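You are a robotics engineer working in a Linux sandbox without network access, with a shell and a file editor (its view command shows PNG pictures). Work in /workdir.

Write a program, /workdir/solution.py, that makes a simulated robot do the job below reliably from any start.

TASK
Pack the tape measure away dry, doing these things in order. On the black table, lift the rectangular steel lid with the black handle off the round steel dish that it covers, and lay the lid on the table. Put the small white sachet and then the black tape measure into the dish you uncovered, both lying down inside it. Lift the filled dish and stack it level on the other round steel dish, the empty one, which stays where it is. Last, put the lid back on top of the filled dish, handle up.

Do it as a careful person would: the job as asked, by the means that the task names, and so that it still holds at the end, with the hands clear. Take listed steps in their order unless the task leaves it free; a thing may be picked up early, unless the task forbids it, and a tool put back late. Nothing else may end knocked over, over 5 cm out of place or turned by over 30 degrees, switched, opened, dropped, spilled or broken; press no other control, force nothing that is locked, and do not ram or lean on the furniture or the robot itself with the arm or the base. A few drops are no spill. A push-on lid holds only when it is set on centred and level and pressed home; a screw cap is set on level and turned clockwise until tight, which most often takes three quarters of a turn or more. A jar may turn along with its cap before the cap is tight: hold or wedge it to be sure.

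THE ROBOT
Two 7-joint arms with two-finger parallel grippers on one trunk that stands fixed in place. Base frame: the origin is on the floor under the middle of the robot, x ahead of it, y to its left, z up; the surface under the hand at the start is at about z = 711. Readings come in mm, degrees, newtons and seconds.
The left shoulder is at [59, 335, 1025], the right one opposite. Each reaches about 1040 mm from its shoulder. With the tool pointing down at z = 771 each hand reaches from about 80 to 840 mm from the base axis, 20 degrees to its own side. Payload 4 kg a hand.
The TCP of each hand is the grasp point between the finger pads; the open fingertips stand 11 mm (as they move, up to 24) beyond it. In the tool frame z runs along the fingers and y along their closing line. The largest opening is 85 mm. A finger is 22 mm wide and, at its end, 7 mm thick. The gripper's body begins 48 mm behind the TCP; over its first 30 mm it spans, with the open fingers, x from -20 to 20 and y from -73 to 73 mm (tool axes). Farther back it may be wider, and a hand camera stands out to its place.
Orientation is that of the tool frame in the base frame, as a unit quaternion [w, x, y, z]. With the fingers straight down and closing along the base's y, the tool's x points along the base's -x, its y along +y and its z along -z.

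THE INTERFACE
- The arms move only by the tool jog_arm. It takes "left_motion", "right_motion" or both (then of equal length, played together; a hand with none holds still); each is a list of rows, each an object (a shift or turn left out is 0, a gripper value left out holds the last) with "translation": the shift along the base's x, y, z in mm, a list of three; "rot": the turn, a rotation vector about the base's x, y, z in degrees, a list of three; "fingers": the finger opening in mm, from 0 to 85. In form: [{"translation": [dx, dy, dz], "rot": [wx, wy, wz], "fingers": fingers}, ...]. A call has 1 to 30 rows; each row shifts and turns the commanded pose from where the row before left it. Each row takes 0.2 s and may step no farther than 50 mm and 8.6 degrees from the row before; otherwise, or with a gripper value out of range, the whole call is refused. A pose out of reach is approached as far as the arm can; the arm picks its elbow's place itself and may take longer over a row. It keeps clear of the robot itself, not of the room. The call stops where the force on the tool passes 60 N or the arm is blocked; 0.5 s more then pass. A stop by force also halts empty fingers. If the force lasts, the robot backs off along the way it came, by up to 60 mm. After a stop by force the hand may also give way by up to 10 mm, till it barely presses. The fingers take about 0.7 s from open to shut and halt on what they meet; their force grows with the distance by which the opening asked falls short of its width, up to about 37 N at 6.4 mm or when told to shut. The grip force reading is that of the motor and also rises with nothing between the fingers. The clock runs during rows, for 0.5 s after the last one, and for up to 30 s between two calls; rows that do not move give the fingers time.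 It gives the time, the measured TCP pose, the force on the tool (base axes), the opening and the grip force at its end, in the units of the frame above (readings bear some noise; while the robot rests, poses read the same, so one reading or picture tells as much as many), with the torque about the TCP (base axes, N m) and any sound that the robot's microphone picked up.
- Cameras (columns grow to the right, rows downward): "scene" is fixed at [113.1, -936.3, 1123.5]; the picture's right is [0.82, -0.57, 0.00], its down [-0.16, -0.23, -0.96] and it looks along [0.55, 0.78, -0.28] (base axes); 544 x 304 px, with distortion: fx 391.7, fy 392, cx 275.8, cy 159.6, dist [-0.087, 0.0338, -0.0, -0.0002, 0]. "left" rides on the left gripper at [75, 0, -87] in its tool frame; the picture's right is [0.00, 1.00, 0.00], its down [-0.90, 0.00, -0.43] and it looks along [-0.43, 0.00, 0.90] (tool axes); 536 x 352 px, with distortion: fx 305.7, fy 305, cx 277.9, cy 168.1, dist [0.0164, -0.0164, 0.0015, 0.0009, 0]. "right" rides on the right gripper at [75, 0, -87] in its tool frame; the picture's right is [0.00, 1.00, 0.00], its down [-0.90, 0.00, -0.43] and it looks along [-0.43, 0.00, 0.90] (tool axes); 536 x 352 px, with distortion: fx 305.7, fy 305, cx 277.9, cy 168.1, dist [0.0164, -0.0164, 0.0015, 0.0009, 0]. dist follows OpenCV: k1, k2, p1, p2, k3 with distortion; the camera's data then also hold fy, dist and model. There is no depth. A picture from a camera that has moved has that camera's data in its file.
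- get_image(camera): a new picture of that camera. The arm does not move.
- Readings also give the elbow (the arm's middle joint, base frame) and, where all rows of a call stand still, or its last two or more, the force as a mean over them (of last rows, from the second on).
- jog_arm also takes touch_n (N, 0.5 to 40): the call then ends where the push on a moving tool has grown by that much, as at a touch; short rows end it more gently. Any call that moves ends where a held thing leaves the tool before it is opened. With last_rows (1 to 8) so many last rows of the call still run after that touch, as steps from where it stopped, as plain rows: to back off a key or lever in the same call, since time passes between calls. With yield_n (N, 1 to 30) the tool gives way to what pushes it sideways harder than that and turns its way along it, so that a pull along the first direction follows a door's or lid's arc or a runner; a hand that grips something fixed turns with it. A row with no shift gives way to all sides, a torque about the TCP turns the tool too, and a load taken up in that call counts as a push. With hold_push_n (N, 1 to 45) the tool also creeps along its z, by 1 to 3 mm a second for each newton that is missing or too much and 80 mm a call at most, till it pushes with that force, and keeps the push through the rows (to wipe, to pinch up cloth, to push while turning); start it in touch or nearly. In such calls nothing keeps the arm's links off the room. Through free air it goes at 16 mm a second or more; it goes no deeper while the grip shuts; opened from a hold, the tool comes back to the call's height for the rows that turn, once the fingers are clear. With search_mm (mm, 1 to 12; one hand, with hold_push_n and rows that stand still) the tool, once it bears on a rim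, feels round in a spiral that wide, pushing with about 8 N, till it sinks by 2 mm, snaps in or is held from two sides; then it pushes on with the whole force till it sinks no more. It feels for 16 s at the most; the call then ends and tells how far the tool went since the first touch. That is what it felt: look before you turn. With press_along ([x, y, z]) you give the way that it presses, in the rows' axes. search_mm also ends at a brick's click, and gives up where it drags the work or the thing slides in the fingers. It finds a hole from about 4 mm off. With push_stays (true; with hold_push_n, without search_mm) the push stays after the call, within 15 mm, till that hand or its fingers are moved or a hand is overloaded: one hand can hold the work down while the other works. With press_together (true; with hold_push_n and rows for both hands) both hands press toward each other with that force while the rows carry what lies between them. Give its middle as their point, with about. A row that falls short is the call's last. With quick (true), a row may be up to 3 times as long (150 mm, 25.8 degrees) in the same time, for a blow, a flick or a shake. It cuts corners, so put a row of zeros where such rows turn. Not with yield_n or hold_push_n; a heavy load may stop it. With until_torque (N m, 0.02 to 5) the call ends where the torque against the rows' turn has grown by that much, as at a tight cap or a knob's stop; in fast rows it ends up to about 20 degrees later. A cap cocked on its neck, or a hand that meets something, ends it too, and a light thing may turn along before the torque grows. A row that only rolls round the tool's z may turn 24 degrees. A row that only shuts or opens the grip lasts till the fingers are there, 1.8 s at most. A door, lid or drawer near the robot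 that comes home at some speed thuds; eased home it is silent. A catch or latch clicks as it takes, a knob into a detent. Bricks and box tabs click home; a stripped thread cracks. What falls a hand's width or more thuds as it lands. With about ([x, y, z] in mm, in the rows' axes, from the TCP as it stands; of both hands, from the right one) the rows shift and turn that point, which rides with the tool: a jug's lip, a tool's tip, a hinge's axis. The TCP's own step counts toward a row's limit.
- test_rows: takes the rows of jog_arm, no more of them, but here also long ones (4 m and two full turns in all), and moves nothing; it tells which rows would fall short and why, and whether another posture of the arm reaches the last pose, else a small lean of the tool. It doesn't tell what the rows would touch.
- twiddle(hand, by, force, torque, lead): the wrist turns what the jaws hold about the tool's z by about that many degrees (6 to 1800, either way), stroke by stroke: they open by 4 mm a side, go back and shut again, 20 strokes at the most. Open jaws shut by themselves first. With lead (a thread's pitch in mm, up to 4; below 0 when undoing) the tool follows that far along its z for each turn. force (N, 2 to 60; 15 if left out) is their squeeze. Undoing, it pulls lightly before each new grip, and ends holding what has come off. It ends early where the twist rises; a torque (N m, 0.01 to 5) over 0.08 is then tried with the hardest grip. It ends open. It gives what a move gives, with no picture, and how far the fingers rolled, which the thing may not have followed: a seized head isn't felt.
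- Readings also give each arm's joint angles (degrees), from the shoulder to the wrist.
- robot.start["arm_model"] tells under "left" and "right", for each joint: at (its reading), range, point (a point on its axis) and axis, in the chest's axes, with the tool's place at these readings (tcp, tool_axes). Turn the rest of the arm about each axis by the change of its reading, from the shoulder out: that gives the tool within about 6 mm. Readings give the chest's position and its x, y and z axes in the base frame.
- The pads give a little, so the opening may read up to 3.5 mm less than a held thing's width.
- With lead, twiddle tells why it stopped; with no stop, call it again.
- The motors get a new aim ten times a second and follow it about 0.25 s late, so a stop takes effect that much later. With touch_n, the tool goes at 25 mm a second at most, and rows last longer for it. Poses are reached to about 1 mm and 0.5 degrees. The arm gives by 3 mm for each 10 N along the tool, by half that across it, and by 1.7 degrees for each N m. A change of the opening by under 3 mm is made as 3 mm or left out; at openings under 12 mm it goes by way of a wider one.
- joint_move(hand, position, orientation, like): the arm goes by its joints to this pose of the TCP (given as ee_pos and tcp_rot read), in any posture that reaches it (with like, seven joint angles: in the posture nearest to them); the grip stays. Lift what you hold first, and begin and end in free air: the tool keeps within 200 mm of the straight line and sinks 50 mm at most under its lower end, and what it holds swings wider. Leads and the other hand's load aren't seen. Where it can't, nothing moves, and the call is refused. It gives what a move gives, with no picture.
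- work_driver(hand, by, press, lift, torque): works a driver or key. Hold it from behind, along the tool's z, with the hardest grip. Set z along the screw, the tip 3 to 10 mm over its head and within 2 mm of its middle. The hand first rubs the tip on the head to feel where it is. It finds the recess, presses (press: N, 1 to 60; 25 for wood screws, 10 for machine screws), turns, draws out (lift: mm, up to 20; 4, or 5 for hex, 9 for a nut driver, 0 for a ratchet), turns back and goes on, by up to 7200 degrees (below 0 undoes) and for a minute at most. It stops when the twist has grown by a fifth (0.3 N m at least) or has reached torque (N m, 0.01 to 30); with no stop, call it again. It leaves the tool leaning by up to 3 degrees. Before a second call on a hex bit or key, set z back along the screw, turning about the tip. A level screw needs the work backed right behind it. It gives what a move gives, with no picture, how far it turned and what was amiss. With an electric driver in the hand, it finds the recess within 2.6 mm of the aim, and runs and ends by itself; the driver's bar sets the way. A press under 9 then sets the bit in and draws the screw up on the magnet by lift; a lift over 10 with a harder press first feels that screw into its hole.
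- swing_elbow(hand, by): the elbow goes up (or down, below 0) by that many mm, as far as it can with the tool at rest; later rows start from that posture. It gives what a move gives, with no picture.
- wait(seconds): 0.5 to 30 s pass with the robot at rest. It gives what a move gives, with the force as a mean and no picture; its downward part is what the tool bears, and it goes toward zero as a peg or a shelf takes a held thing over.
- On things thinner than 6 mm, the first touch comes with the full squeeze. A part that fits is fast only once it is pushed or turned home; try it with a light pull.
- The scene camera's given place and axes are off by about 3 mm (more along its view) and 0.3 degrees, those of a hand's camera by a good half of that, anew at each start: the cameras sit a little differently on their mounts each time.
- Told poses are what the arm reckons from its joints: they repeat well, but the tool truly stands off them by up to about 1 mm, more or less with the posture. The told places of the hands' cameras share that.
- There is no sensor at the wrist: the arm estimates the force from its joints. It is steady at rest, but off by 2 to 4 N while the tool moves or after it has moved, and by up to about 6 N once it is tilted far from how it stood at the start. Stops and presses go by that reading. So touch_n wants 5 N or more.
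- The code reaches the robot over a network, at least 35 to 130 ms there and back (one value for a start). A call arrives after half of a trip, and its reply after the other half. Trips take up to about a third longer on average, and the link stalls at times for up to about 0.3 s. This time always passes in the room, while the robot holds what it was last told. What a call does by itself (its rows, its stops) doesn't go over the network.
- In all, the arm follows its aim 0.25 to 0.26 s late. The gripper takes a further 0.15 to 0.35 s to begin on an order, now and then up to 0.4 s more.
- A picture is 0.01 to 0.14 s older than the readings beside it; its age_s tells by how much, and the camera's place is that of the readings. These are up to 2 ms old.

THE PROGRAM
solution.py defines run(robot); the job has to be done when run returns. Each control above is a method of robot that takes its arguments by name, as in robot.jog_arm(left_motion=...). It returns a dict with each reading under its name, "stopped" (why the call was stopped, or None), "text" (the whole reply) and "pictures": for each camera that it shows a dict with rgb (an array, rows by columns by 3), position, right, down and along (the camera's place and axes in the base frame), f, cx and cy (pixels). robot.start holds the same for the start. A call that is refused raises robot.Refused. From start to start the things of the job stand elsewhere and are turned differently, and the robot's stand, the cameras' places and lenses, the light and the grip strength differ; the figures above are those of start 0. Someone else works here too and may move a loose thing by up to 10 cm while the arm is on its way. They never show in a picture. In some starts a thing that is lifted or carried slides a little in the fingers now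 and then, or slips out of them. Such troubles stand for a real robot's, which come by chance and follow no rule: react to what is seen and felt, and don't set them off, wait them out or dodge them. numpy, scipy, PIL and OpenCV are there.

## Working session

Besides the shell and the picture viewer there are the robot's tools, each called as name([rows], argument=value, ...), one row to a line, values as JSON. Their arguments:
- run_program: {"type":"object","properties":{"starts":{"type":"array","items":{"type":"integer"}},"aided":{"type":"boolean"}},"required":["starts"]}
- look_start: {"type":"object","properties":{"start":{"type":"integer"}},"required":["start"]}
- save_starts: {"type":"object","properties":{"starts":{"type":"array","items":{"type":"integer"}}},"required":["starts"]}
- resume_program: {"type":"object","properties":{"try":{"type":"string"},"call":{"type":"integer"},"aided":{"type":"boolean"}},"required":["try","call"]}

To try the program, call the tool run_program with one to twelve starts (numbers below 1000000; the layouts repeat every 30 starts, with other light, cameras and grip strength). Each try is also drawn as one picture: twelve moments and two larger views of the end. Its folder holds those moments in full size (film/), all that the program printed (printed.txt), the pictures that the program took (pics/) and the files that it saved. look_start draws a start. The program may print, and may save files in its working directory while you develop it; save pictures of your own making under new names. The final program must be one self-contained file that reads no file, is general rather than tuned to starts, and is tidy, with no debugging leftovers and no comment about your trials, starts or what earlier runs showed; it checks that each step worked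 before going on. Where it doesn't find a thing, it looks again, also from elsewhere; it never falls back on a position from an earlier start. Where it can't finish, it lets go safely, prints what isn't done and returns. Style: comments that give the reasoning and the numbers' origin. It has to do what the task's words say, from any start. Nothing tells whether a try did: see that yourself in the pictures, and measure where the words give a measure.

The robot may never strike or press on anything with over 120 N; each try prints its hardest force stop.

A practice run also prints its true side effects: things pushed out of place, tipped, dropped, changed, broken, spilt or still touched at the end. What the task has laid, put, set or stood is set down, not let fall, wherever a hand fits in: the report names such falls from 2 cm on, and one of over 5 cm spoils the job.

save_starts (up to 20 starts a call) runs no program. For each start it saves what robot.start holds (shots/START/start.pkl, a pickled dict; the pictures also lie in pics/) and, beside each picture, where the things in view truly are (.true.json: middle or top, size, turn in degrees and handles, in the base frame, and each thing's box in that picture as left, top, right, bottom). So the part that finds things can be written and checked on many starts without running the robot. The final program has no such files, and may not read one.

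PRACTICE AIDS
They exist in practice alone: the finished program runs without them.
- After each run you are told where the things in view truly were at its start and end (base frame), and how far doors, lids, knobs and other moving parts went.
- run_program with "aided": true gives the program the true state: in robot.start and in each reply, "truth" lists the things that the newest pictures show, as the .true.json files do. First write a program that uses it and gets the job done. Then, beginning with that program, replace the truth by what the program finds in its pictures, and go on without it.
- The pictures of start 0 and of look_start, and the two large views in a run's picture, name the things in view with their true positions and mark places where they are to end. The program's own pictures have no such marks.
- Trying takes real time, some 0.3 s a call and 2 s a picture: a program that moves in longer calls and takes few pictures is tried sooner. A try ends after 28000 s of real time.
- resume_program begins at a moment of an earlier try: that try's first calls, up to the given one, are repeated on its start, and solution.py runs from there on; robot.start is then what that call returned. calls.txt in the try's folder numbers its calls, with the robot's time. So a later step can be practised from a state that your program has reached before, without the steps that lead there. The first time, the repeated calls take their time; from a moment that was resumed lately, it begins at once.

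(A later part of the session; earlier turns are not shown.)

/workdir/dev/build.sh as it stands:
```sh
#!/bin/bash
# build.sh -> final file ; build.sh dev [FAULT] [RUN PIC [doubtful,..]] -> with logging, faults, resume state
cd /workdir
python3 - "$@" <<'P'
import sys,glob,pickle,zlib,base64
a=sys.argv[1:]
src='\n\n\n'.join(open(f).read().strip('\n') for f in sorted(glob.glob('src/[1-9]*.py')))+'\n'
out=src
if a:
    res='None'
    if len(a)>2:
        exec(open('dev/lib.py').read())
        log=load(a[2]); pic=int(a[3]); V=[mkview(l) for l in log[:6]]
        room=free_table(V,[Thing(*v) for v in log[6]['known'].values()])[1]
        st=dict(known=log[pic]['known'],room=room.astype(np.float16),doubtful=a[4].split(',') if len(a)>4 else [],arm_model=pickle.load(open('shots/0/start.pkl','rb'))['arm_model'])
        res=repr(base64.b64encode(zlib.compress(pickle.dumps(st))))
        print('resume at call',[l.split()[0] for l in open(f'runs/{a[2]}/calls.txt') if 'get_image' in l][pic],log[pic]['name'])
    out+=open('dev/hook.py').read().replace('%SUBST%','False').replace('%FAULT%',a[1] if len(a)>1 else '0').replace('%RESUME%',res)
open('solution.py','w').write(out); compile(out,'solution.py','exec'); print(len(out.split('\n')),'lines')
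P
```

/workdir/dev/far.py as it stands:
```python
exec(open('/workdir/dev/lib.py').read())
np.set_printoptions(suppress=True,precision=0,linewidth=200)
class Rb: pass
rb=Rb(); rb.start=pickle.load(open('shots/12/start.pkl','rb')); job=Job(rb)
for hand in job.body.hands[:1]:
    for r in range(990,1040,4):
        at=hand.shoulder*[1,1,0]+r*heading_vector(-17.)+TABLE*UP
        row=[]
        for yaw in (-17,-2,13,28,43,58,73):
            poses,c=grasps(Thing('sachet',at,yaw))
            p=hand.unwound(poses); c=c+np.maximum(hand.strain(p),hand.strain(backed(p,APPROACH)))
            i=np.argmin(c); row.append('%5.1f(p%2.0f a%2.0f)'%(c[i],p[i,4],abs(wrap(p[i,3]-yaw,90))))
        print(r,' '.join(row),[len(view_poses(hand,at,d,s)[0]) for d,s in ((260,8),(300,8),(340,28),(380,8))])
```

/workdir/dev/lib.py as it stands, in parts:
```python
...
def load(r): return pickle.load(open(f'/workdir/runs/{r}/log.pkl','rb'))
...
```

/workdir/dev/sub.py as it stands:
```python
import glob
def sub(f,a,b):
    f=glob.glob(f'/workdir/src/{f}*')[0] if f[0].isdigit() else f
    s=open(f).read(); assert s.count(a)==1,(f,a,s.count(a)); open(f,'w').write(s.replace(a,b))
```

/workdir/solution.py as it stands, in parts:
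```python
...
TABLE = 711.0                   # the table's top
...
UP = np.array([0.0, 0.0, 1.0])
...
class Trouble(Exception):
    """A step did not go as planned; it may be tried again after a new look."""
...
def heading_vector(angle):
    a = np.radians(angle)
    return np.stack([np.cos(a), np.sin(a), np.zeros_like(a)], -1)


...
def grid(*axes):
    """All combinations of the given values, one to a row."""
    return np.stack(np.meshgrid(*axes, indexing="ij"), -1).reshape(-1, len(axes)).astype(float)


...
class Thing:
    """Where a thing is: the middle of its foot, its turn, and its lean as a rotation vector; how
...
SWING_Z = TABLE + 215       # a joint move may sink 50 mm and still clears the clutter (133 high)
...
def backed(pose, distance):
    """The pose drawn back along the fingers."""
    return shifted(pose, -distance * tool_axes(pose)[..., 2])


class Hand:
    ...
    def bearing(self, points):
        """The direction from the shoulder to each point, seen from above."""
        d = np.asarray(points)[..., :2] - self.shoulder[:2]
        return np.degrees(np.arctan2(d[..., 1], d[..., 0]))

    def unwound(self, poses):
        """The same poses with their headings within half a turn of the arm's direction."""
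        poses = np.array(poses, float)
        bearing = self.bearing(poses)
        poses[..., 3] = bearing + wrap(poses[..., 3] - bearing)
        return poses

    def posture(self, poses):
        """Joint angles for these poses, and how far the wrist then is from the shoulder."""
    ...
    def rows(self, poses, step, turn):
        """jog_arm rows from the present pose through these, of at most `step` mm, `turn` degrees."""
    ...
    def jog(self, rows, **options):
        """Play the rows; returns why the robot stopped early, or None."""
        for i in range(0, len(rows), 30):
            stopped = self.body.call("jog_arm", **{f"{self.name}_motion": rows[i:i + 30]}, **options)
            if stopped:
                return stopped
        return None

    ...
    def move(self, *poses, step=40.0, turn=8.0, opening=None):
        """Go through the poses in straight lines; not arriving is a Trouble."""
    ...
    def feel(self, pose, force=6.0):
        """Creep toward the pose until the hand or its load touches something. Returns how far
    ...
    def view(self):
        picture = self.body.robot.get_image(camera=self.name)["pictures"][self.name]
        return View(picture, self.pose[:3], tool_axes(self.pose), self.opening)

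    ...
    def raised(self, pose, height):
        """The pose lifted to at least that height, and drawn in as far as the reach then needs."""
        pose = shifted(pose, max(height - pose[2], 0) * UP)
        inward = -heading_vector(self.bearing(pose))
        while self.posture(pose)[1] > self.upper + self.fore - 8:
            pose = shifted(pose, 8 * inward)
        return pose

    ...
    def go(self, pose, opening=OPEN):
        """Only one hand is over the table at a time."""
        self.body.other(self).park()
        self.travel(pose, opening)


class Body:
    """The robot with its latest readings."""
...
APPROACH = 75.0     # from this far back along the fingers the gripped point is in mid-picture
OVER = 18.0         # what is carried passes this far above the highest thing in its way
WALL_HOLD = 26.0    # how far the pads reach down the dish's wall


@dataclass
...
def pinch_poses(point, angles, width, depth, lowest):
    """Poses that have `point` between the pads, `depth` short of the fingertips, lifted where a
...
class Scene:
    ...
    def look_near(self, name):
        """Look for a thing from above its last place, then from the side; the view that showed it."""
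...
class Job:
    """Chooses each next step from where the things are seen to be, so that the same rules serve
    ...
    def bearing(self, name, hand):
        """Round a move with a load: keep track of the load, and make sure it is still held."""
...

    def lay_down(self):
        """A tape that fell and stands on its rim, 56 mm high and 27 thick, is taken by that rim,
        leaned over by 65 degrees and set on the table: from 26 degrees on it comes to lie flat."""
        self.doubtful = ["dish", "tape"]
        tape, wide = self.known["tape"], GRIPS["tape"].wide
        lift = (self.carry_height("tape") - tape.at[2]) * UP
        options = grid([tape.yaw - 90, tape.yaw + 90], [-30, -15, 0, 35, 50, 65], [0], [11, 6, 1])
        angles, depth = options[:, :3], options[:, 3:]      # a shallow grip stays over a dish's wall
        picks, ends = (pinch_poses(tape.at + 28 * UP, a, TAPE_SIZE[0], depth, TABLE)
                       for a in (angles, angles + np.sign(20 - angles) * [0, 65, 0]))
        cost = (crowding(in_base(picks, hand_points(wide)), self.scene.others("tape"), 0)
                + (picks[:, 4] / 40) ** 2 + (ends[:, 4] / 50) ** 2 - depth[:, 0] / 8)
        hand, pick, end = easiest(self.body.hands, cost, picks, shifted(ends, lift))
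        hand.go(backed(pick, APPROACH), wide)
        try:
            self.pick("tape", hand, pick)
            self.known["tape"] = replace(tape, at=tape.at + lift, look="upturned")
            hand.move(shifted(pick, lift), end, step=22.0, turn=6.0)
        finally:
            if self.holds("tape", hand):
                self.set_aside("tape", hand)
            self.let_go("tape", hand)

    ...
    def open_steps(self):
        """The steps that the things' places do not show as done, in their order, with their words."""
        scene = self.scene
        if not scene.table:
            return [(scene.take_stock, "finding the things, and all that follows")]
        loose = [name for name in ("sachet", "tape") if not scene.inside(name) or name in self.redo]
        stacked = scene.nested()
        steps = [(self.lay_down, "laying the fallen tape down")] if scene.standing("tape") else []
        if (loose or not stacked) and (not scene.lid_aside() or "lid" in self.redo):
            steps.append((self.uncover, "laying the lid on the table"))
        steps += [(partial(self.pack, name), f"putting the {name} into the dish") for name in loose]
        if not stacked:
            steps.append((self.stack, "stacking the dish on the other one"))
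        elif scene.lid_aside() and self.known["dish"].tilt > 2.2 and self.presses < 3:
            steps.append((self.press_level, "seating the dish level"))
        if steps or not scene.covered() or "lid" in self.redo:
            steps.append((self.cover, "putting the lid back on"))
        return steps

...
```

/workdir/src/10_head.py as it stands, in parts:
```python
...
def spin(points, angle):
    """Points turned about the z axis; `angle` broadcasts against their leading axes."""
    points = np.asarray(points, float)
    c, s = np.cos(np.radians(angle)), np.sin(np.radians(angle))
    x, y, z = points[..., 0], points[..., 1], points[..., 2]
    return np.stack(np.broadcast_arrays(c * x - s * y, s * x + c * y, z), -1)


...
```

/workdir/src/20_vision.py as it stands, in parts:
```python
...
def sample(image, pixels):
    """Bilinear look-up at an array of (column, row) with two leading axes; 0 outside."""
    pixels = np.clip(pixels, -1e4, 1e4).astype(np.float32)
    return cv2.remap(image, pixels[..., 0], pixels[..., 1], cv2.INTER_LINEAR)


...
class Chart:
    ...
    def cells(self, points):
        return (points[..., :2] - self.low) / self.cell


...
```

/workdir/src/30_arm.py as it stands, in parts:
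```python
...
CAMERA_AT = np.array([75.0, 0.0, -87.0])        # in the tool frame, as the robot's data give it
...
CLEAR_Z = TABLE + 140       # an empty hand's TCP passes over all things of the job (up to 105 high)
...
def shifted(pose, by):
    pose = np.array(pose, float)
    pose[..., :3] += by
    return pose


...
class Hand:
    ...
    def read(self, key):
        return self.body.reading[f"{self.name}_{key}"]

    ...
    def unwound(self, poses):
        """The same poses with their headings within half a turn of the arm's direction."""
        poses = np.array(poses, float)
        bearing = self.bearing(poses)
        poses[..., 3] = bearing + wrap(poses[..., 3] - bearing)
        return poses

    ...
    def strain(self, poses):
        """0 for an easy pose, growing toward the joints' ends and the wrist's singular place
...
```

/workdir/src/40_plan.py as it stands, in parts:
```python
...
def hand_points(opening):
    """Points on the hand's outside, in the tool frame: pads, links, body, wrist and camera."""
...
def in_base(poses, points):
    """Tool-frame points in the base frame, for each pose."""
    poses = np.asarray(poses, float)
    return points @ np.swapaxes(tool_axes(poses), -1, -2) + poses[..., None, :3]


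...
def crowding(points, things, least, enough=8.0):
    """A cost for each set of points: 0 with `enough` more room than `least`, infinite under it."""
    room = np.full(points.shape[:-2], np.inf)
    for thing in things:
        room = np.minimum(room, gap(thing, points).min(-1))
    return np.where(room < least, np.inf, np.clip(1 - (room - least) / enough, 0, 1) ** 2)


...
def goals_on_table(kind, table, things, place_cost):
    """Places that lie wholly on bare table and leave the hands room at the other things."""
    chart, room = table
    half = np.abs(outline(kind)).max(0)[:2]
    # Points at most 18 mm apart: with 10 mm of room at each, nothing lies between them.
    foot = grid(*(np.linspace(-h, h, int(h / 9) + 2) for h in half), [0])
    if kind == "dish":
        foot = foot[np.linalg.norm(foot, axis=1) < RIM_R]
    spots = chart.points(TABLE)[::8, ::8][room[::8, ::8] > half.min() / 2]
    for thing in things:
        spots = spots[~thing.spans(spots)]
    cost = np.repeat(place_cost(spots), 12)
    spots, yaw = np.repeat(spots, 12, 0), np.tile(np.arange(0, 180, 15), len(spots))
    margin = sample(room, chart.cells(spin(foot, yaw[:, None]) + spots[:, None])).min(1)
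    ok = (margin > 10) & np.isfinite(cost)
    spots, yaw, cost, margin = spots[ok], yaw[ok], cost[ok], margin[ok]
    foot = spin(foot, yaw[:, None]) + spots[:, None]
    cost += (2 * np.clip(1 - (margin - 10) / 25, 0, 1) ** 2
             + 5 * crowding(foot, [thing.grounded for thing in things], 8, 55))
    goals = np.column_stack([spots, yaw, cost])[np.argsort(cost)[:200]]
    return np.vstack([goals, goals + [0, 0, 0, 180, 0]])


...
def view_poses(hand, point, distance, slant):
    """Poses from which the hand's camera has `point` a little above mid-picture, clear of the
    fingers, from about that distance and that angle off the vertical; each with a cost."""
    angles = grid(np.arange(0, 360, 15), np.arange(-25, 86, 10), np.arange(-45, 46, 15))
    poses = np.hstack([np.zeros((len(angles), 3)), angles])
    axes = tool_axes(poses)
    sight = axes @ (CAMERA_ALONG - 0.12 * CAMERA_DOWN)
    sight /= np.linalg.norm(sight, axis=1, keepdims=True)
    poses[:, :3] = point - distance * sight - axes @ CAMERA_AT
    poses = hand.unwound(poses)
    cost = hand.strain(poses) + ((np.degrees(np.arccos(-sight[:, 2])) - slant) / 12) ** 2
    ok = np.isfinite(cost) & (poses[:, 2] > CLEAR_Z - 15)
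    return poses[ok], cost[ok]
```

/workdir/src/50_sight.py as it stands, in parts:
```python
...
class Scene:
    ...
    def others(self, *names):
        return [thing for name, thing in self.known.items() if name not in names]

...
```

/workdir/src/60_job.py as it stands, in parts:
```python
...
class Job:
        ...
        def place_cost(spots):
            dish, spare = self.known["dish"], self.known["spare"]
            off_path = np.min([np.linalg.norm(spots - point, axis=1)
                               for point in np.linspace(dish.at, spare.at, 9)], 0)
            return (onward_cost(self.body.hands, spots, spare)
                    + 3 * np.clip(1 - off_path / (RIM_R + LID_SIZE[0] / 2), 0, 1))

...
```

```bash
cd /workdir && cp -r src dev/src_v5 && cat > dev/e1.py <<'E'
exec(open('dev/sub.py').read())
sub('40','''    fingers, from about that distance and that angle off the vertical; each with a cost."""''','''    fingers, from about that distance and that angle off the vertical; each with a cost. A hand
    that would come too low, as at the end of its reach, looks from farther back."""''')
sub('40','''    poses[:, :3] = point - distance * sight - axes @ CAMERA_AT
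    poses = hand.unwound(poses)
    cost = hand.strain(poses) + ((np.degrees(np.arccos(-sight[:, 2])) - slant) / 12) ** 2
    ok = np.isfinite(cost) & (poses[:, 2] > CLEAR_Z - 15)
    return poses[ok], cost[ok]''','''    poses[:, :3] = point - distance * sight - axes @ CAMERA_AT
    farther = np.maximum(CLEAR_Z - 15 - poses[:, 2], 0) / np.maximum(-sight[:, 2], 0.01)
    poses = hand.unwound(shifted(poses, -farther[:, None] * sight))
    cost = hand.strain(poses) + ((np.degrees(np.arccos(-sight[:, 2])) - slant) / 12) ** 2 + farther / 10
    return poses[np.isfinite(cost)], cost[np.isfinite(cost)]''')
sub('40','''    cost = np.repeat(place_cost(spots), 12)
    spots, yaw = np.repeat(spots, 12, 0), np.tile(np.arange(0, 180, 15), len(spots))
    margin = sample(room, chart.cells(spin(foot, yaw[:, None]) + spots[:, None])).min(1)
''','''    yaws = np.arange(0, 180, 15)
    margin = np.column_stack([sample(room, chart.cells(spin(foot, yaw) + spots[:, None])).min(1)
                              for yaw in yaws]).ravel()
    cost = np.repeat(place_cost(spots), len(yaws))
    spots, yaw = np.repeat(spots, len(yaws), 0), np.tile(yaws, len(spots))
''')
E
python3 dev/e1.py && python3 dev/far.py | tail -4; sed -n 78,90p runs/031_start1032/calls.txt; cat dev/hook.py
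```

```text
1026   inf(p 0 a 0)   inf(p 0 a 0)   inf(p 0 a 0)   inf(p 0 a 0)   inf(p 0 a 0)   inf(p 0 a 0)   inf(p 0 a 0) [149, 155, 165, 186]
1030   inf(p 0 a 0)   inf(p 0 a 0)   inf(p 0 a 0)   inf(p 0 a 0)   inf(p 0 a 0)   inf(p 0 a 0)   inf(p 0 a 0) [143, 153, 161, 180]
1034   inf(p 0 a 0)   inf(p 0 a 0)   inf(p 0 a 0)   inf(p 0 a 0)   inf(p 0 a 0)   inf(p 0 a 0)   inf(p 0 a 0) [144, 148, 157, 172]
1038   inf(p 0 a 0)   inf(p 0 a 0)   inf(p 0 a 0)   inf(p 0 a 0)   inf(p 0 a 0)   inf(p 0 a 0)   inf(p 0 a 0) [137, 144, 156, 168]
78 133.6 s jog_arm
79 133.7 s test_rows
80 135.2 s jog_arm
81 137.8 s jog_arm
82 137.8 s get_image
83 139.3 s jog_arm
84 142.6 s joint_move
85 143.7 s jog_arm
86 143.8 s get_image
87 144.0 s test_rows
88 144.7 s jog_arm
89 147.3 s jog_arm
90 147.3 s get_image


# ======================= DEV HOOK =======================
import pickle, sys, time, traceback
np.set_printoptions(suppress=True, precision=1, linewidth=200)
_K={'parts bath lid':'lid','steel parts dish':'dish','desiccant sachet':'sachet','tape measure':'tape'}
_H={'lid':19,'dish':21,'sachet':2,'tape':16.5}
LOG=[]; TXT=[]; SUBST=%SUBST%; _S=[]
def say(*a): TXT.append(' '.join(str(x) for x in a))
def _truth(tr):
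    return [replace(Thing(_K[t['name']],np.array(t['centre'])-_H[_K[t['name']]]*UP,t['yaw']),score=t['tilt']) for t in (tr or []) if t['name'] in _K]
def _stack():
    f=sys._getframe(2); n=[]
    while f:
        c=f.f_code.co_name
        if c not in ('work','look_at','<lambda>') and c[0]!='_' and isinstance(f.f_locals.get('self'),(Job,Scene)): n.append(c+(':'+f.f_locals['name'] if isinstance(f.f_locals.get('name'),str) and c in('transfer','seek') else ''))
        f=f.f_back
    return '/'.join(n[::-1])
_si=Scene.__init__
def _i(self,*a): _si(self,*a); _S.append(self)
Scene.__init__=_i
def _view(hand):
    r=hand.body.robot.get_image(camera=hand.name); pic=r['pictures'][hand.name]
    v=View(pic,hand.pose[:3],tool_axes(hand.pose),hand.opening); v.index=len(LOG); v.truth=_truth(r.get('truth'))
    LOG.append(dict(name=_stack(),cam=pic,truth=r.get('truth'),pose=hand.pose,w=hand.opening,hand=hand.name,known={k:(t.kind,t.at.copy(),t.yaw,t.lean.copy(),t.score,t.look) for k,t in _S[0].known.items()},t=hand.body.reading['time']))
    say(f"#{v.index} t{hand.body.reading['time']:.0f} {LOG[-1]['name']} {hand.name[0]} {hand.pose.round()} w{hand.opening:.1f}")
    return v
Hand.view=_view
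def _cmp(thing,views):
    T=[t for v in views for t in v.truth if t.kind==thing.kind]
    if not T: return None,''
    c=thing.to_base(_H[thing.kind]*UP)-_H[thing.kind]*UP
    t=min(T,key=lambda t:np.linalg.norm(t.at-c))
    dy=wrap(thing.yaw-t.yaw,SHAPES[t.kind].period)
    return t,f" err{c-t.at} dyaw{dy:.0f} ttilt{t.score}"+(' BAD' if np.linalg.norm(c-t.at)>8 or abs(dy)>10 or abs(t.score-thing.tilt)>6 else '')
_loc=Scene.locate
def _locate(self,name,views,*a,**k):
    last=self.known.get(name); t0=time.process_time()
    ok=_loc(self,name,views,*a,**k)
    th=self.known.get(name); txt=''
    if th is not None:
        t,txt=_cmp(th,views)
        txt=f"{th.at} y{th.yaw:.0f} lean{th.lean} s{th.score:.2f}"+txt+(f" moved{th.apart(last):.0f}" if last else '')
    say(f"   loc {name} {[v.index for v in views] if len(views)>1 else ''} {'ok' if ok else 'NOTFOUND'} {txt} {time.process_time()-t0:.1f}s")
    return ok
Scene.locate=_locate
_ft=Scene.fit_tumbled
def _ftt(self,views,*a):
    f=_ft(self,views,*a); say(f"   tumbled {f.look} {f.at} y{f.yaw:.0f} s{f.score:.2f}{_cmp(f,views)[1].replace('BAD','')}"); return f
Scene.fit_tumbled=_ftt
_fn=Job.fit_near
def _fit(self,name,view,*a):
    f=_fn(self,name,view,*a); self._fits=getattr(self,'_fits',[])[-1:]+[f]
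    if sys._getframe(1).f_code.co_name=='pick': say(f"   near {name} s{f.score:.2f}{_cmp(self.known[name],[view])[1]}")
    return f
Job.fit_near=_fit
_hs=Job.has_slid
def _has_slid(self,name,hand,view):
    r=_hs(self,name,hand,view); th=self.known[name]
    say(f"   held {'SLID' if r else ''} tilt{th.tilt:.0f} "+(' '.join(f"s{f.score:.2f}/t{f.tilt:.0f}" for f in self._fits) if name!='sachet' else '')+f"{_cmp(th,[view])[1]} g{hand.read('grasp_force'):.0f}")
    return r
Job.has_slid=_has_slid
_feel=Hand.feel
def _f(self,pose,*a,**k):
    r=_feel(self,pose,*a,**k); say(f"   feel{a} -> {r if r is None else round(r,1)} at {self.pose[:3]} F{np.array(self.read('force'))} w{self.opening:.1f}"); return r
Hand.feel=_f
_call=Body.call
def _c(self,control,**k):
    r=_call(self,control,**k)
    if r and ('touch_n' not in k or 'as much as was asked' not in r): say('   STOP',control,r)
    for line in self.reading['text'].split('\n'):
        if 'sound' in line.lower() or 'heard' in line.lower(): say('   SOUND',line[:150])
    return r
Body.call=_c
_pt=plan_transfer; _last=[None]
def plan_transfer(hands,thing,goals,*a,**k):
    t0=time.process_time(); p=_pt(hands,thing,goals,*a,**k)
    s=f"   plan {thing.kind} "+(f"{p.hand.name[0]} c{p.cost:.1f} pick{p.pick.round()} place{p.place.round()} goal{p.goal.round()}" if p else f'NONE goals={len(goals)}')
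    if s!=_last[0]: say(s+f" {time.process_time()-t0:.1f}s")
    _last[0]=s
    return p
_ti=Trouble.__init__
def _t(self,*a): _ti(self,*a); say('   TROUBLE',*a)
Trouble.__init__=_t
_grip=Hand.grip
def _g(self,o): _grip(self,o); say(f"   grip {o:.0f} -> {self.opening:.1f} g{self.read('grasp_force'):.0f}") if o<40 and sys._getframe(1).f_code.co_name=='pick' else None
Hand.grip=_g
FAULT=%FAULT%; RESUME=%RESUME%; _F={}
_mv=Hand.move
def _m(self,*poses,**k):
    f=sys._getframe(1)
    if f.f_code.co_name=='carry':
        key=_stack().split('/')[0]+':'+f.f_locals['name']; L=f.f_locals
        if key in _F and np.hypot(*L['way'][:2])>15 and (L['leg']+1)/L['legs']>=_F[key]:
            share=_F.pop(key); share=max(0.05,1-(np.random.uniform(55,100)-20)/np.hypot(*L['way'][:2])) if share==0.99 else share; say('   FAULT',key,round(share,2))
            _mv(self,L['start']+L['way']*share,**k)
            self.jog([{'fingers':min(self.opening+14,85.)}]); self.jog([{'fingers':float(self.asked)}])
            raise Trouble('injected')
    return _mv(self,*poses,**k)
Hand.move=_m
class _Resumed:
    def __init__(self,robot,st):
        self.r=robot; self.start=dict(robot.wait(seconds=0.5)); self.start['arm_model']=st['arm_model']
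    def __getattr__(self,n): return getattr(self.r,n)
if RESUME:
    import base64, zlib
    _st=pickle.loads(zlib.decompress(base64.b64decode(RESUME))); _ji=Job.__init__
    def _j(self,robot):
        _ji(self,_Resumed(robot,_st)); self.known.update({k:Thing(*v) for k,v in _st['known'].items()})
        self.scene.table=(Chart(*WORK_AREA,2.0),_st['room'].astype(np.float32)); self.doubtful=list(_st['doubtful'])
    Job.__init__=_j
_run=run
def run(robot):
    if FAULT:
        rng=np.random.default_rng(int(time.time()*1000)%100000)
        keys=FAULT if isinstance(FAULT,list) else rng.choice(['uncover:lid','pack:tape','pack:tape','stack:dish','stack:dish','cover:lid','pack:sachet'],FAULT,replace=False)
        for k in keys: _F[str(k).split('@')[0]]=float(k.split('@')[1]) if '@' in k else rng.uniform(0.05,1)
        print('faults',{k:round(v,2) for k,v in _F.items()})
    try: _run(robot)
    except Exception: say(traceback.format_exc()); print(traceback.format_exc()[-600:])
    finally:
        pickle.dump(LOG,open('log.pkl','wb')); open('log.txt','w').write('\n'.join(TXT)+'\n')
        print('bad',sum('BAD' in l and 'NOTF' not in l for l in TXT),'notfound',sum('NOTF' in l for l in TXT),'slid',sum('SLID' in l for l in TXT),'pics',len(LOG))
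```

```bash
cd /workdir && dev/build.sh && cat >> solution.py <<'E'

import pickle
np.set_printoptions(suppress=True, precision=1, linewidth=200)
class _R:
    def __init__(self,robot):
        self.r=robot; self.start=dict(robot.wait(seconds=0.5)); self.start['arm_model']=pickle.load(open('/workdir/shots/0/start.pkl','rb'))['arm_model'] if 'arm_model' not in robot.start else robot.start['arm_model']
    def __getattr__(self,n): return getattr(self.r,n)
def run(robot):
    job=Job(_R(robot)); hand=job.body.hands[0]; sc=job.scene
    sc.known['sachet']=Thing('sachet',np.array([1034.,30,TABLE]),35.,score=1)
    v=sc.look_near('sachet'); s=sc.known['sachet']; print(v is not None,s, np.linalg.norm((s.at-hand.shoulder)[:2]))
    def show(t,goal): print(t,hand.pose,'off',np.array(hand.off(goal)),np.array(hand.read('joint angles')),np.array(hand.read('force')),hand.body.reading['time'])
    for pitch,off in ((69,0),(66,3)):
        b=hand.bearing(s.at)
        pose=pinch_poses(s.at-6*heading_vector(b)+6*UP,np.array([[b+off,pitch,0]]),32,0,TABLE+6)[0]
        print('pose',pose,hand.posture(pose))
        pre=hand.raised(backed(pose,APPROACH),CLEAR_Z); pre[4]=35; pre=hand.raised(pre,SWING_Z)
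        hand.go(pre,60); show('pre',pre)
        for g in (hand.raised(backed(pose,APPROACH),CLEAR_Z),backed(pose,APPROACH),backed(pose,50),backed(pose,25),backed(pose,10),pose,backed(pose,30),backed(pose,APPROACH),pre):
            r=hand.jog(hand.rows([g],15.,5.)); show(r,g)
            if g is pose: hand.view()
E
python3 - <<'E'
import pickle,re
m=pickle.load(open('/workdir/shots/0/start.pkl','rb'))['arm_model']
import numpy as np
def conv(x):
    if isinstance(x,dict): return {k:conv(v) for k,v in x.items()}
    return np.asarray(x).tolist()
s=open('/workdir/solution.py').read().replace("pickle.load(open('/workdir/shots/0/start.pkl','rb'))['arm_model']",'_AM')
s+='\n_AM='+repr(conv(m))+'\n'
open('/workdir/solution.py','w').write(s)
E
```

```text
1711 lines
```

resume_program(try="031_start1032", call=90)

```text
start 1032: the program ran to its end; ended at 196 s after 34 calls; force stops 0; side effects: none; picture: runs/032_start1032/film.png
truly, at the start (base frame, mm): parts bath lid middle [636.0, 64.0, 772.0], turned 90.0 degrees; black card table top [716.0, -66.0, 711.0], turned 90.0 degrees; desiccant sachet middle [968.0, -29.0, 713.0], turned -160.0 degrees; steel parts dish middle [636.0, 64.0, 732.0], turned 90.0 degrees; tape measure middle [564.0, -102.0, 728.0], turned 25.0 degrees; steel parts dish middle [853.0, 269.0, 732.0], turned -19.0 degrees; yellow square head middle [438.0, -190.0, 721.0], slid to 0.0 (shut -20.0, open 301.0); square lock nut middle [429.0, -178.0, 724.0], turned to 180.0 degrees (shut 0.0, open 180.0); short bush bracket middle [427.0, -419.0, 780.0], turned to 0.0 degrees (shut 0.0, open 45.0); tape lock slide middle [572.0, -129.0, 725.0], slid to 0.0 (shut 0.0, open 6.0); tape hook middle [587.0, -118.0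, 725.0], slid to -0.0 (shut 0.0, open 210.0); test supply middle [613.0, 540.0, 763.0], turned 90.0 degrees; combination square middle [431.0, -40.0, 717.0], turned 76.0 degrees; blue bleed nipple cap middle [677.0, -470.0, 788.0], turned 99.0 degrees; mobile phone middle [732.0, -121.0, 716.0], turned 57.0 degrees; test supply plug middle [467.0, 670.0, 811.0], turned 90.0 degrees
truly, at the end (base frame, mm): parts bath lid middle [472.0, 256.0, 730.0], turned 180.0 degrees; black card table top [716.0, -66.0, 711.0], turned 90.0 degrees; desiccant sachet middle [1034.0, 30.0, 713.0], turned -145.0 degrees; steel parts dish middle [636.0, 64.0, 732.0], turned 90.0 degrees; tape measure middle [564.0, -102.0, 728.0], turned 25.0 degrees; steel parts dish middle [853.0, 269.0, 732.0], turned -19.0 degrees; short bush bracket middle [427.0, -419.0, 780.0], turned to 0.0 degrees (shut 0.0, open 45.0); far sway bar arm middle [334.0, -543.0, 753.0], turned to -0.0 degrees (shut 0.0, open 25.0); caliper slider middle [1003.0, -146.0, 719.0], slid to 55.0 (shut 0.0, open 150.0); dial caliper middle [1021.0, -154.0, 714.0], turned 10.0 degrees; mobile phone middle [732.0, -121.0, 716.0], turned 57.0 degrees; blue bleed nipple cap middle [677.0, -470.0, 788.0], turned 99.0 degrees; yellow square head middle [438.0, -190.0, 721.0], slid to 0.0 (shut -20.0, open 301.0); loom connector middle [928.0, -320.0, 802.0], turned to -1.1 degrees (shut -15.0, open 60.0); long bush bracket middle [1082.0, -315.0, 768.0], turned to -0.0 degrees (shut 0.0, open 60.0)
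truly, parts that move: yellow square head slides from -20 (shut) to 301 (open) mm: 0 at the start, 0 to 0 on the way, 0 at the end; square lock nut turns from 0 (shut) to 180 (open) degrees: 180 at the start, 180 to 180 on the way, 180 at the end; short bush bracket turns from 0 (shut) to 45 (open) degrees: 0 at the start, 0 to 0 on the way, 0 at the end; tape lock slide slides from 0 (shut) to 6 (open) mm: 0 at the start, 0 to 0 on the way, 0 at the end; tape hook slides from 0 (shut) to 210 (open) mm: -0 at the start, -0 to -0 on the way, -0 at the end; far sway bar arm turns from 0 (shut) to 25 (open) degrees: -0 at the start, -0 to -0 on the way, -0 at the end; loom connector turns from -15 (shut) to 60 (open) degrees: -1.1 at the start, -1.1 to -1.1 on the way, -1.1 at the end; caliper slider slides from 0 (shut) to 150 (open) mm: 55 at the start, 55 to 55 on the way, 55 at the end
.1] 163.3
None [944.   56.6 850.9 -17.   69.   -0. ] off [0.2 0.1] [ 15.2  70.7  -4.6  59.6  -3.6 -19.4   7.6] [-0.9 -3.1  1.7] 165.6
None [943.9  56.6 762.7 -17.4  69.4  -0.1] off [0.4 0.5] [ 14.   80.7  -7.3  54.9  -0.8 -24.8   8.3] [ 0.1 -3.7  2.2] 167.3
None [966.5  49.6 752.8 -17.1  68.8   0.1] off [0.7 0.3] [ 15.2  84.7  -5.8  45.3  -3.  -18.8   8.7] [-0.5 -4.   1.4] 168.4
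None [988.5  42.8 744.3 -17.6  68.9   0.2] off [0.4 0.2] [ 15.4  89.7  -6.3  33.8  -1.9 -12.3   8.4] [-1.1 -3.2  1.1] 169.6
None [1002.    38.1  739.3  -17.6   68.9    0.2] off [0.6 0.2] [16.  93.8 -5.5 24.3 -2.5 -6.9  8.3] [-0.2 -3.5  2. ] 170.5
None [1011.    37.   734.7  -16.6   69.3   -0.4] off [1.4 0.3] [16.8 97.8 -1.9 15.3 -6.1 -2.3  7.9] [ 0.  -4.1  1.1] 172.0
None [985.   44.1 747.5 -16.7  69.   -0.2] off [1.3 0.3] [ 15.7  88.6  -5.2  36.1  -3.6 -13.7   8.7] [ 0.1 -3.5  0.9] 173.8
None [943.9  56.1 763.1 -17.2  69.1  -0.2] off [0.8 0.2] [ 14.2  80.6  -6.9  54.7  -1.2 -24.3   8.2] [-0.4 -3.6  1. ] 175.2
None [905.7  67.7 924.7 -17.6  34.8   0.5] off [1.5 0.5] [18.3 69.4  7.  19.3 -7.1 56.6  1.7] [ 0.3 -2.   0. ] 178.3
pose [1011.2   34.7  736.5  -14.2   66.     0. ] (array([ 18.5,  98.1,   0. ,  10.9,  38.1,   6.3, -39.7]), np.float64(731.9860816213284))
pre [906.5  63.8 926.2 -14.1  35.   -0.2] off [0.4 0.2] [19.2 70.   8.3 17.9 -6.5 57.3 -2.8] [-0.1 -2.8 -0.3] 180.1
None [944.4  51.6 851.7 -13.8  65.9  -0.2] off [0.8 0.2] [ 22.3  70.    8.4  57.6  -7.1 -13.1  -2.5] [-0.2 -2.9  1.8] 182.1
None [946.   51.6 766.2 -13.8  65.9  -0.2] off [1.4 0.2] [ 21.2  79.2   6.2  53.   -9.6 -17.9   1.1] [-0.2 -4.4  1.6] 183.9
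None [967.   45.6 756.8 -14.3  66.   -0.2] off [0.3 0.3] [ 20.6  83.3   6.5  44.   -9.6 -13.    1.2] [-2.6 -4.6  1.2] 184.8
None [989.   40.1 747.4 -13.7  66.1  -0.4] off [0.8 0.2] [ 21.3  88.7  11.3  32.3 -14.4  -6.4   1. ] [-0.2 -3.1  1.3] 186.6
None [1002.3   37.   741.2  -14.7   66.3    0.7] off [0.7 0.4] [ 21.6  93.3  18.6  22.5 -19.2  -0.8  -0.9] [-0.3 -3.   1.4] 187.7
None [1011.    34.6  735.7  -14.4   65.6    0.3] off [0.8 0.4] [ 20.8  98.3  29.9  10.6 -22.5   7.   -9. ] [-0.3 -3.5  1.6] 188.6
None [984.7  41.7 748.2 -13.8  66.2  -0.3] off [0.6 0.3] [ 20.5  87.6   7.6  34.9 -15.7  -8.4   6.1] [-1.2 -3.6  1. ] 190.6
None [944.6  51.5 767.1 -14.7  65.8   0.1] off [0.2 0.5] [ 18.9  78.9   0.9  53.4 -10.9 -18.3   7.8] [ 0.3 -3.1  0.3] 192.0
None [907.2  63.2 926.6 -14.2  35.3   0.2] off [0.9 0.3] [ 20.6  69.9  16.3  18.4 -14.1  57.1  -1.7] [ 0.5 -2.2 -1.2] 195.5
```

```bash
cd /workdir && head -4 runs/032_start1032/printed.txt; ls runs/032_start1032/pics runs/032_start1032/film | tail -30; cat dev/sub.py
```

```text
True Thing(kind='sachet', at=array([1037.5,   27.7,  711. ]), yaw=np.float64(32.71975437158446), lean=array([0., 0.]), score=np.float64(0.7573718659384596), look='sachet') 1023.0878261719905
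pose [1011.1   35.9  735.6  -17.2   69.     0. ] (array([  17.2,   97.5,    0. ,   15.6, -180. ,    2.1,  180. ]), np.float64(728.6279012731707))
pre [906.3  68.2 926.6 -17.1  34.8   0.1] off [0.7 0.2] [17.9 69.8  6.  18.2 -6.4 57.3  1.2] [-0.6 -3.  -0.1] 163.3
None [944.   56.6 850.9 -17.   69.   -0. ] off [0.2 0.1] [ 15.2  70.7  -4.6  59.6  -3.6 -19.4   7.6] [-0.9 -3.1  1.7] 165.6
runs/032_start1032/film:
00_0s.png
01_20s.png
02_34s.png
03_74s.png
04_86s.png
05_99s.png
06_111s.png
07_126s.png
08_143s.png
09_163s.png
10_182s.png
11_196s.png

runs/032_start1032/pics:
107_right.json
107_right.png
113_right.json
113_right.png
128_left.json
128_left.png
142_left.json
142_left.png
import glob
def sub(f,a,b):
    f=glob.glob(f'/workdir/src/{f}*')[0] if f[0].isdigit() else f
    s=open(f).read(); assert s.count(a)==1,(f,a,s.count(a)); open(f,'w').write(s.replace(a,b))
```

View /workdir/runs/032_start1032/film.png

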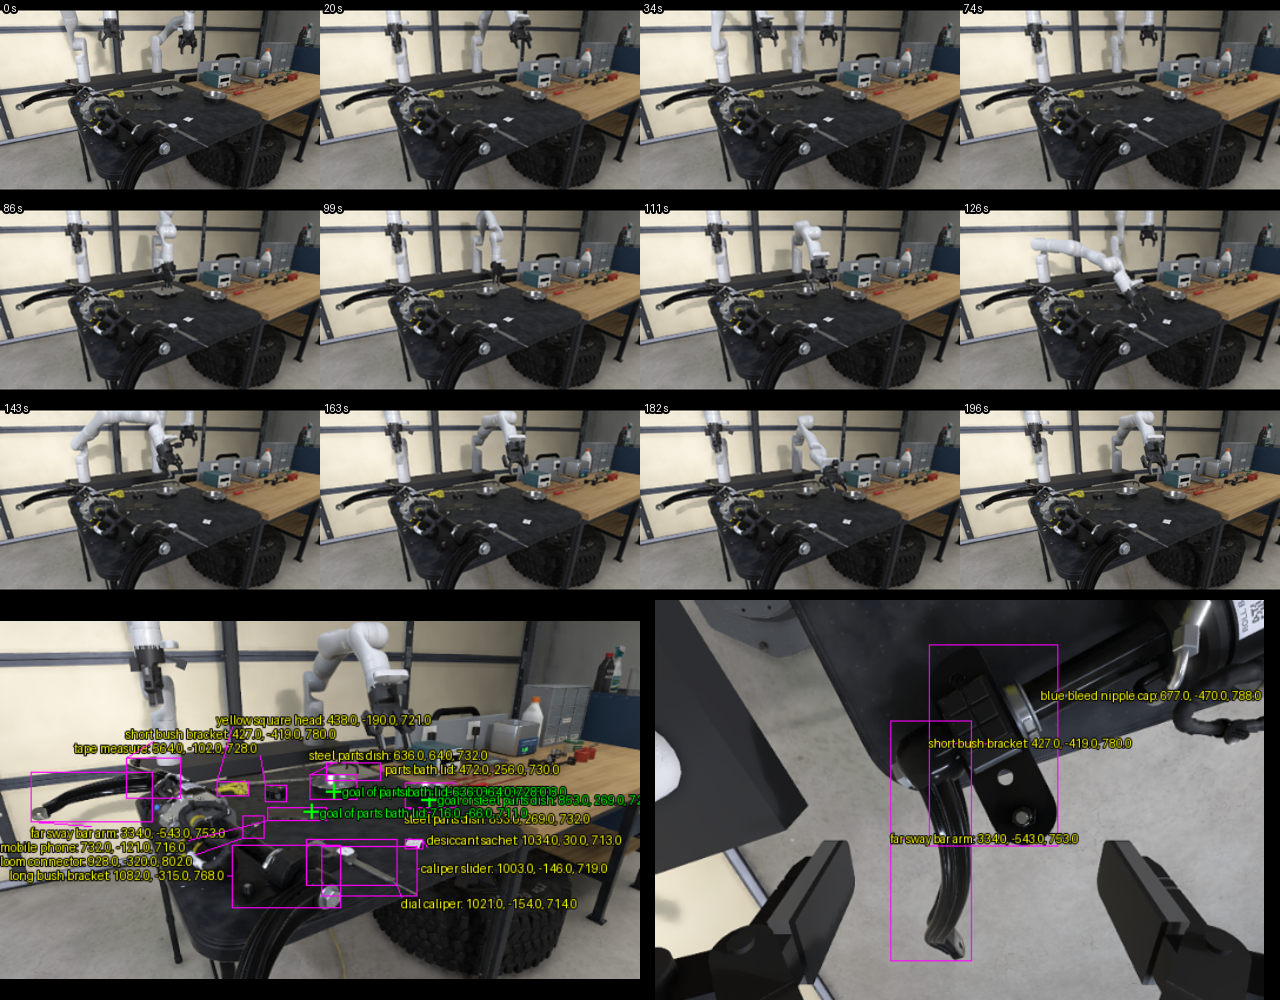

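```bash
cd /workdir && cat > dev/e2.py <<'E'
exec(open('dev/sub.py').read())
sub('30','''    def unwound(self, poses):''','''    def distance(self, point):
        """How far the point is from the shoulder, seen from above."""
        return np.linalg.norm(point[:2] - self.shoulder[:2])

    def unwound(self, poses):''')
sub('40','''WALL_HOLD = 26.0    # how far the pads reach down the dish's wall
''','''WALL_HOLD = 26.0    # how far the pads reach down the dish's wall
FAR = 985.0         # up to this far from a shoulder a hand takes the sachet however it is turned
''')
sub('60','''    def lay_down(self):''','''    def draw_in(self, hand):
        """A sachet too far out for a grip is drawn nearer under the shut fingertips, which bear on
        it 10 mm before its middle. Hand and arm are then almost in one line, and the wrist only
        gets through that place within the arm's plane; at 70 degrees it just clears the table."""
        self.doubtful = ["sachet"]
        sachet = self.known["sachet"]
        heading = hand.bearing(sachet.at)
        inward = -heading_vector(heading)
        poses = pinch_poses(sachet.at + 6 * inward, grid([heading], np.arange(50, 71, 2), [0]), 0, 0, TABLE)
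        poses = poses[hand.posture(poses)[1] < hand.upper + hand.fore - 2.5]
        if not len(poses):
            raise Trouble("the sachet is out of reach")
        over = hand.raised(backed(poses[0], APPROACH), CLEAR_Z)
        hand.go(hand.raised(np.array([*over[:4], 35, 0]), SWING_Z), 0.0)
        try:
            hand.move(over, hand.raised(poses[0], TABLE + 40), step=20.0, turn=5.0)
            hand.feel(hand.raised(shifted(poses[0], -8 * UP), 0))
            way = hand.distance(sachet.at) - FAR + 50
            hand.jog(hand.rows([shifted(hand.pose, way * inward)], 6.0, 2.0),
                     hold_push_n=7.0, press_along=[0, 0, -1])
        finally:
            hand.jog(hand.rows([shifted(hand.pose, 20 * UP), over], 15.0, 5.0))

    def lay_down(self):''')
sub('60','''        steps += [(partial(self.pack, name)''','''        if "sachet" in self.known:
            hand = min(self.body.hands, key=lambda hand: hand.distance(self.known["sachet"].at))
            if hand.distance(self.known["sachet"].at) > FAR:
                steps.append((partial(self.draw_in, hand), "drawing the sachet within reach"))
        steps += [(partial(self.pack, name)''')
E
python3 dev/e2.py
cat > dev/exp.py <<'E'
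import pickle,sys,numpy as np
m=pickle.load(open('/workdir/shots/0/start.pkl','rb'))['arm_model']
def conv(x):
    if isinstance(x,dict): return {k:conv(v) for k,v in x.items()}
    return np.asarray(x).tolist()
s=open('/workdir/solution.py').read()+'\n_AM='+repr(conv(m))+'''
np.set_printoptions(suppress=True, precision=1, linewidth=200)
class _R:
    def __init__(self,robot):
        self.r=robot; self.start=dict(robot.wait(seconds=0.5)); self.start['arm_model']=_AM
    def __getattr__(self,n): return getattr(self.r,n)
'''+sys.stdin.read()
open('/workdir/solution.py','w').write(s)
E
dev/build.sh; python3 dev/exp.py <<'E'
_c=Body.call
def _call(self,control,**k):
    r=_c(self,control,**k); h=self.hands[0]
    print(control,[x for x in k if 'motion' not in x][:2],(r or '')[:40],h.pose,np.array(h.read('joint angles')).round(),np.array(h.read('force')))
    return r
Body.call=_call
def run(robot):
    job=Job(_R(robot)); hand=job.body.hands[0]; sc=job.scene
    sc.known['sachet']=Thing('sachet',np.array([1037.5,27.7,TABLE]),35.,score=1)
    job.draw_in(hand)
    print(sc.look_near('sachet') is not None,sc.known['sachet'])
E
```

```text
1743 lines
```

resume_program(try="031_start1032", call=90)

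```text
start 1032: the program ran to its end; ended at 176 s after 16 calls; force stops 0; side effects: none; picture: runs/033_start1032/film.png
truly, at the start (base frame, mm): parts bath lid middle [636.0, 64.0, 772.0], turned 90.0 degrees; black card table top [716.0, -66.0, 711.0], turned 90.0 degrees; desiccant sachet middle [968.0, -29.0, 713.0], turned -160.0 degrees; steel parts dish middle [636.0, 64.0, 732.0], turned 90.0 degrees; tape measure middle [564.0, -102.0, 728.0], turned 25.0 degrees; steel parts dish middle [853.0, 269.0, 732.0], turned -19.0 degrees; yellow square head middle [438.0, -190.0, 721.0], slid to 0.0 (shut -20.0, open 301.0); square lock nut middle [429.0, -178.0, 724.0], turned to 180.0 degrees (shut 0.0, open 180.0); short bush bracket middle [427.0, -419.0, 780.0], turned to 0.0 degrees (shut 0.0, open 45.0); tape lock slide middle [572.0, -129.0, 725.0], slid to 0.0 (shut 0.0, open 6.0); tape hook middle [587.0, -118.0, 725.0], slid to -0.0 (shut 0.0, open 210.0); test supply middle [613.0, 540.0, 763.0], turned 90.0 degrees; combination square middle [431.0, -40.0, 717.0], turned 76.0 degrees; blue bleed nipple cap middle [677.0, -470.0, 788.0], turned 99.0 degrees; mobile phone middle [732.0, -121.0, 716.0], turned 57.0 degrees; test supply plug middle [467.0, 670.0, 811.0], turned 90.0 degrees
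truly, at the end (base frame, mm): parts bath lid middle [472.0, 256.0, 730.0], turned 180.0 degrees; black card table top [716.0, -66.0, 711.0], turned 90.0 degrees; desiccant sachet middle [958.0, 54.0, 713.0], turned -146.0 degrees; steel parts dish middle [636.0, 64.0, 732.0], turned 90.0 degrees; tape measure middle [564.0, -102.0, 728.0], turned 25.0 degrees; steel parts dish middle [853.0, 269.0, 732.0], turned -19.0 degrees; short bush bracket middle [427.0, -419.0, 780.0], turned to 0.0 degrees (shut 0.0, open 45.0); caliper lock screw middle [1013.0, -125.0, 716.0], turned to 0.0 degrees (shut 0.0, open 120.0); caliper needle middle [1001.0, -144.0, 727.0], turned to 3960.0 degrees (shut -20.0, open 10820.0); caliper slider middle [1003.0, -146.0, 719.0], slid to 55.0 (shut 0.0, open 150.0); dial caliper middle [1021.0, -154.0, 714.0], turned 10.0 degrees; caliper thumb wheel middle [1033.0, -155.0, 715.0], turned to 573.0 degrees (shut -20.0, open 1600.0); far sway bar arm middle [334.0, -543.0, 753.0], turned to -0.0 degrees (shut 0.0, open 25.0); mobile phone middle [732.0, -121.0, 716.0], turned 57.0 degrees; blue bleed nipple cap middle [677.0, -470.0, 788.0], turned 99.0 degrees; yellow square head middle [438.0, -190.0, 721.0], slid to 0.0 (shut -20.0, open 301.0)
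truly, parts that move: yellow square head slides from -20 (shut) to 301 (open) mm: 0 at the start, 0 to 0 on the way, 0 at the end; square lock nut turns from 0 (shut) to 180 (open) degrees: 180 at the start, 180 to 180 on the way, 180 at the end; short bush bracket turns from 0 (shut) to 45 (open) degrees: 0 at the start, 0 to 0 on the way, 0 at the end; tape lock slide slides from 0 (shut) to 6 (open) mm: 0 at the start, 0 to 0 on the way, 0 at the end; tape hook slides from 0 (shut) to 210 (open) mm: -0 at the start, -0 to -0 on the way, -0 at the end; far sway bar arm turns from 0 (shut) to 25 (open) degrees: -0 at the start, -0 to -0 on the way, -0 at the end; caliper slider slides from 0 (shut) to 150 (open) mm: 55 at the start, 55 to 55 on the way, 55 at the end; loom connector turns from -15 (shut) to 60 (open) degrees: -1.1 at the start, -1.1 to -1.1 on the way, -1.1 at the end
jog_arm []  [ 418.6  400.1 1008.7  -70.    -0.2   -0.1] [-19.  11. -10. 102.   2.  68.  79.] [-0.1 -0.9 -0.9]
jog_arm []  [ 418.7  399.9 1008.7  -70.    -0.2   -0.1] [-19.  11. -10. 102.   2.  68.  79.] [ 0.9 -0.2 -0.8]
jog_arm []  [ 418.6  400.1 1008.8  -70.    -0.2   -0.1] [-19.  11. -10. 102.   2.  68.  79.] [ 0.8 -0.3 -0.8]
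jog_arm []  [907.7  68.2 926.1 -17.1  35.   -0. ] [18. 70.  6. 18. -6. 57.  1.] [-0.9 -1.8  0.2]
jog_arm []  [1003.6   38.3  751.4  -17.    66.    -0.2] [17. 92. -1. 23. -6. -1.  7.] [-0.3 -3.8  0.4]
jog_arm ['touch_n'] stopped in row 8 (left hand): the force  [1003.9   38.6  735.1  -17.4   66.2    0.4] [17. 94. -1. 20. -6. -1.  7.] [-0.1 -4.   2.5]
jog_arm ['touch_n'] stopped in row 4 (left hand): the force  [1003.4   37.9  735.2  -17.7   66.3    0.5] [17. 94. -2. 21. -5. -2.  7.] [-1.5 -4.   1.1]
jog_arm ['hold_push_n', 'press_along']  [921.5  63.4 734.8 -17.1  66.8  -0.1] [ 14.  80.  -6.  60.  -1. -27.   7.] [ 3.1 -5.   7.3]
jog_arm []  [942.8  56.8 843.1 -17.2  65.   -0.3] [ 15.  70.  -4.  58.  -4. -13.   8.] [ 0.  -3.9  0.8]
jog_arm []  [942.7  57.  926.1 -17.   64.9  -0.2] [16. 63. -2. 58. -6. -6.  7.] [ 0.3 -3.6  0.7]
joint_move ['hand', 'position']  [941.7  82.7 926.1 -30.4  45.    0.3] [ 11.  69.  -3.  27. -17.  42.  28.] [-0.1 -3.4  0.5]
jog_arm []  [942.4  83.1 836.1 -29.5  45.   -0.4] [ 10.  74.  -5.  32. -18.  32.  32.] [-0.4 -2.4  1.1]
True Thing(kind='sachet', at=array([956.6,  55.1, 711. ]), yaw=np.float64(32.7230577513204), lean=array([0., 0.]), score=np.float64(0.7487793218554812), look='sachet')
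```

```bash
cd /workdir && cat > dev/e3.py <<'E'
exec(open('dev/sub.py').read())
s=open('src/60_job.py').read()
a=s.index('    def draw_in(self, hand):'); b=s.index('    def lay_down(self):')
new='''    def draw_in(self, hand):
        """A sachet too far out for a grip is drawn nearer under the shut fingertips. The farther it
        is, the nearer to its edge they bear on it and the more the hand is pitched; at 70 degrees
        its body just clears the table. The wrist then bends through its straight place, which it
        does smoothly as long as the hand keeps to the arm's plane."""
        self.doubtful = ["sachet"]
        sachet = self.known["sachet"]
        heading = hand.bearing(sachet.at)
        inward = -heading_vector(heading)
        pull = (hand.distance(sachet.at) - FAR + 35) * inward
        poses = pinch_poses(sachet.at, grid([heading], np.linspace(50, 70, 11), [0]), 0, 0, TABLE)
        poses = shifted(poses, np.linspace(2, 12, 11)[:, None] * inward)
        cost = crowding(in_base(shifted(poses, pull), hand_points(0)), self.scene.others("sachet"), 0)
        poses = poses[np.isfinite(cost) & (hand.posture(poses)[1] < hand.upper + hand.fore - 4)]
        if not len(poses):
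            raise Trouble("the sachet is out of reach")
        over = hand.raised(backed(poses[0], APPROACH), CLEAR_Z)
        hand.go(hand.raised([*over[:4], 35, 0], SWING_Z), 0.0)
        try:
            hand.move(over, shifted(poses[0], 15 * UP), step=20.0, turn=5.0)
            hand.feel(shifted(poses[0], -8 * UP))
            hand.jog(hand.rows([shifted(hand.pose, pull)], 6.0, 2.0), hold_push_n=7.0, press_along=[0, 0, -1])
        finally:
            hand.jog(hand.rows([shifted(hand.pose, 20 * UP), over], 15.0, 5.0))

'''
open('src/60_job.py','w').write(s[:a]+new+s[b:])
E
python3 dev/e3.py; dev/build.sh dev; awk 'length>110' src/*.py
```

```text
1868 lines
```

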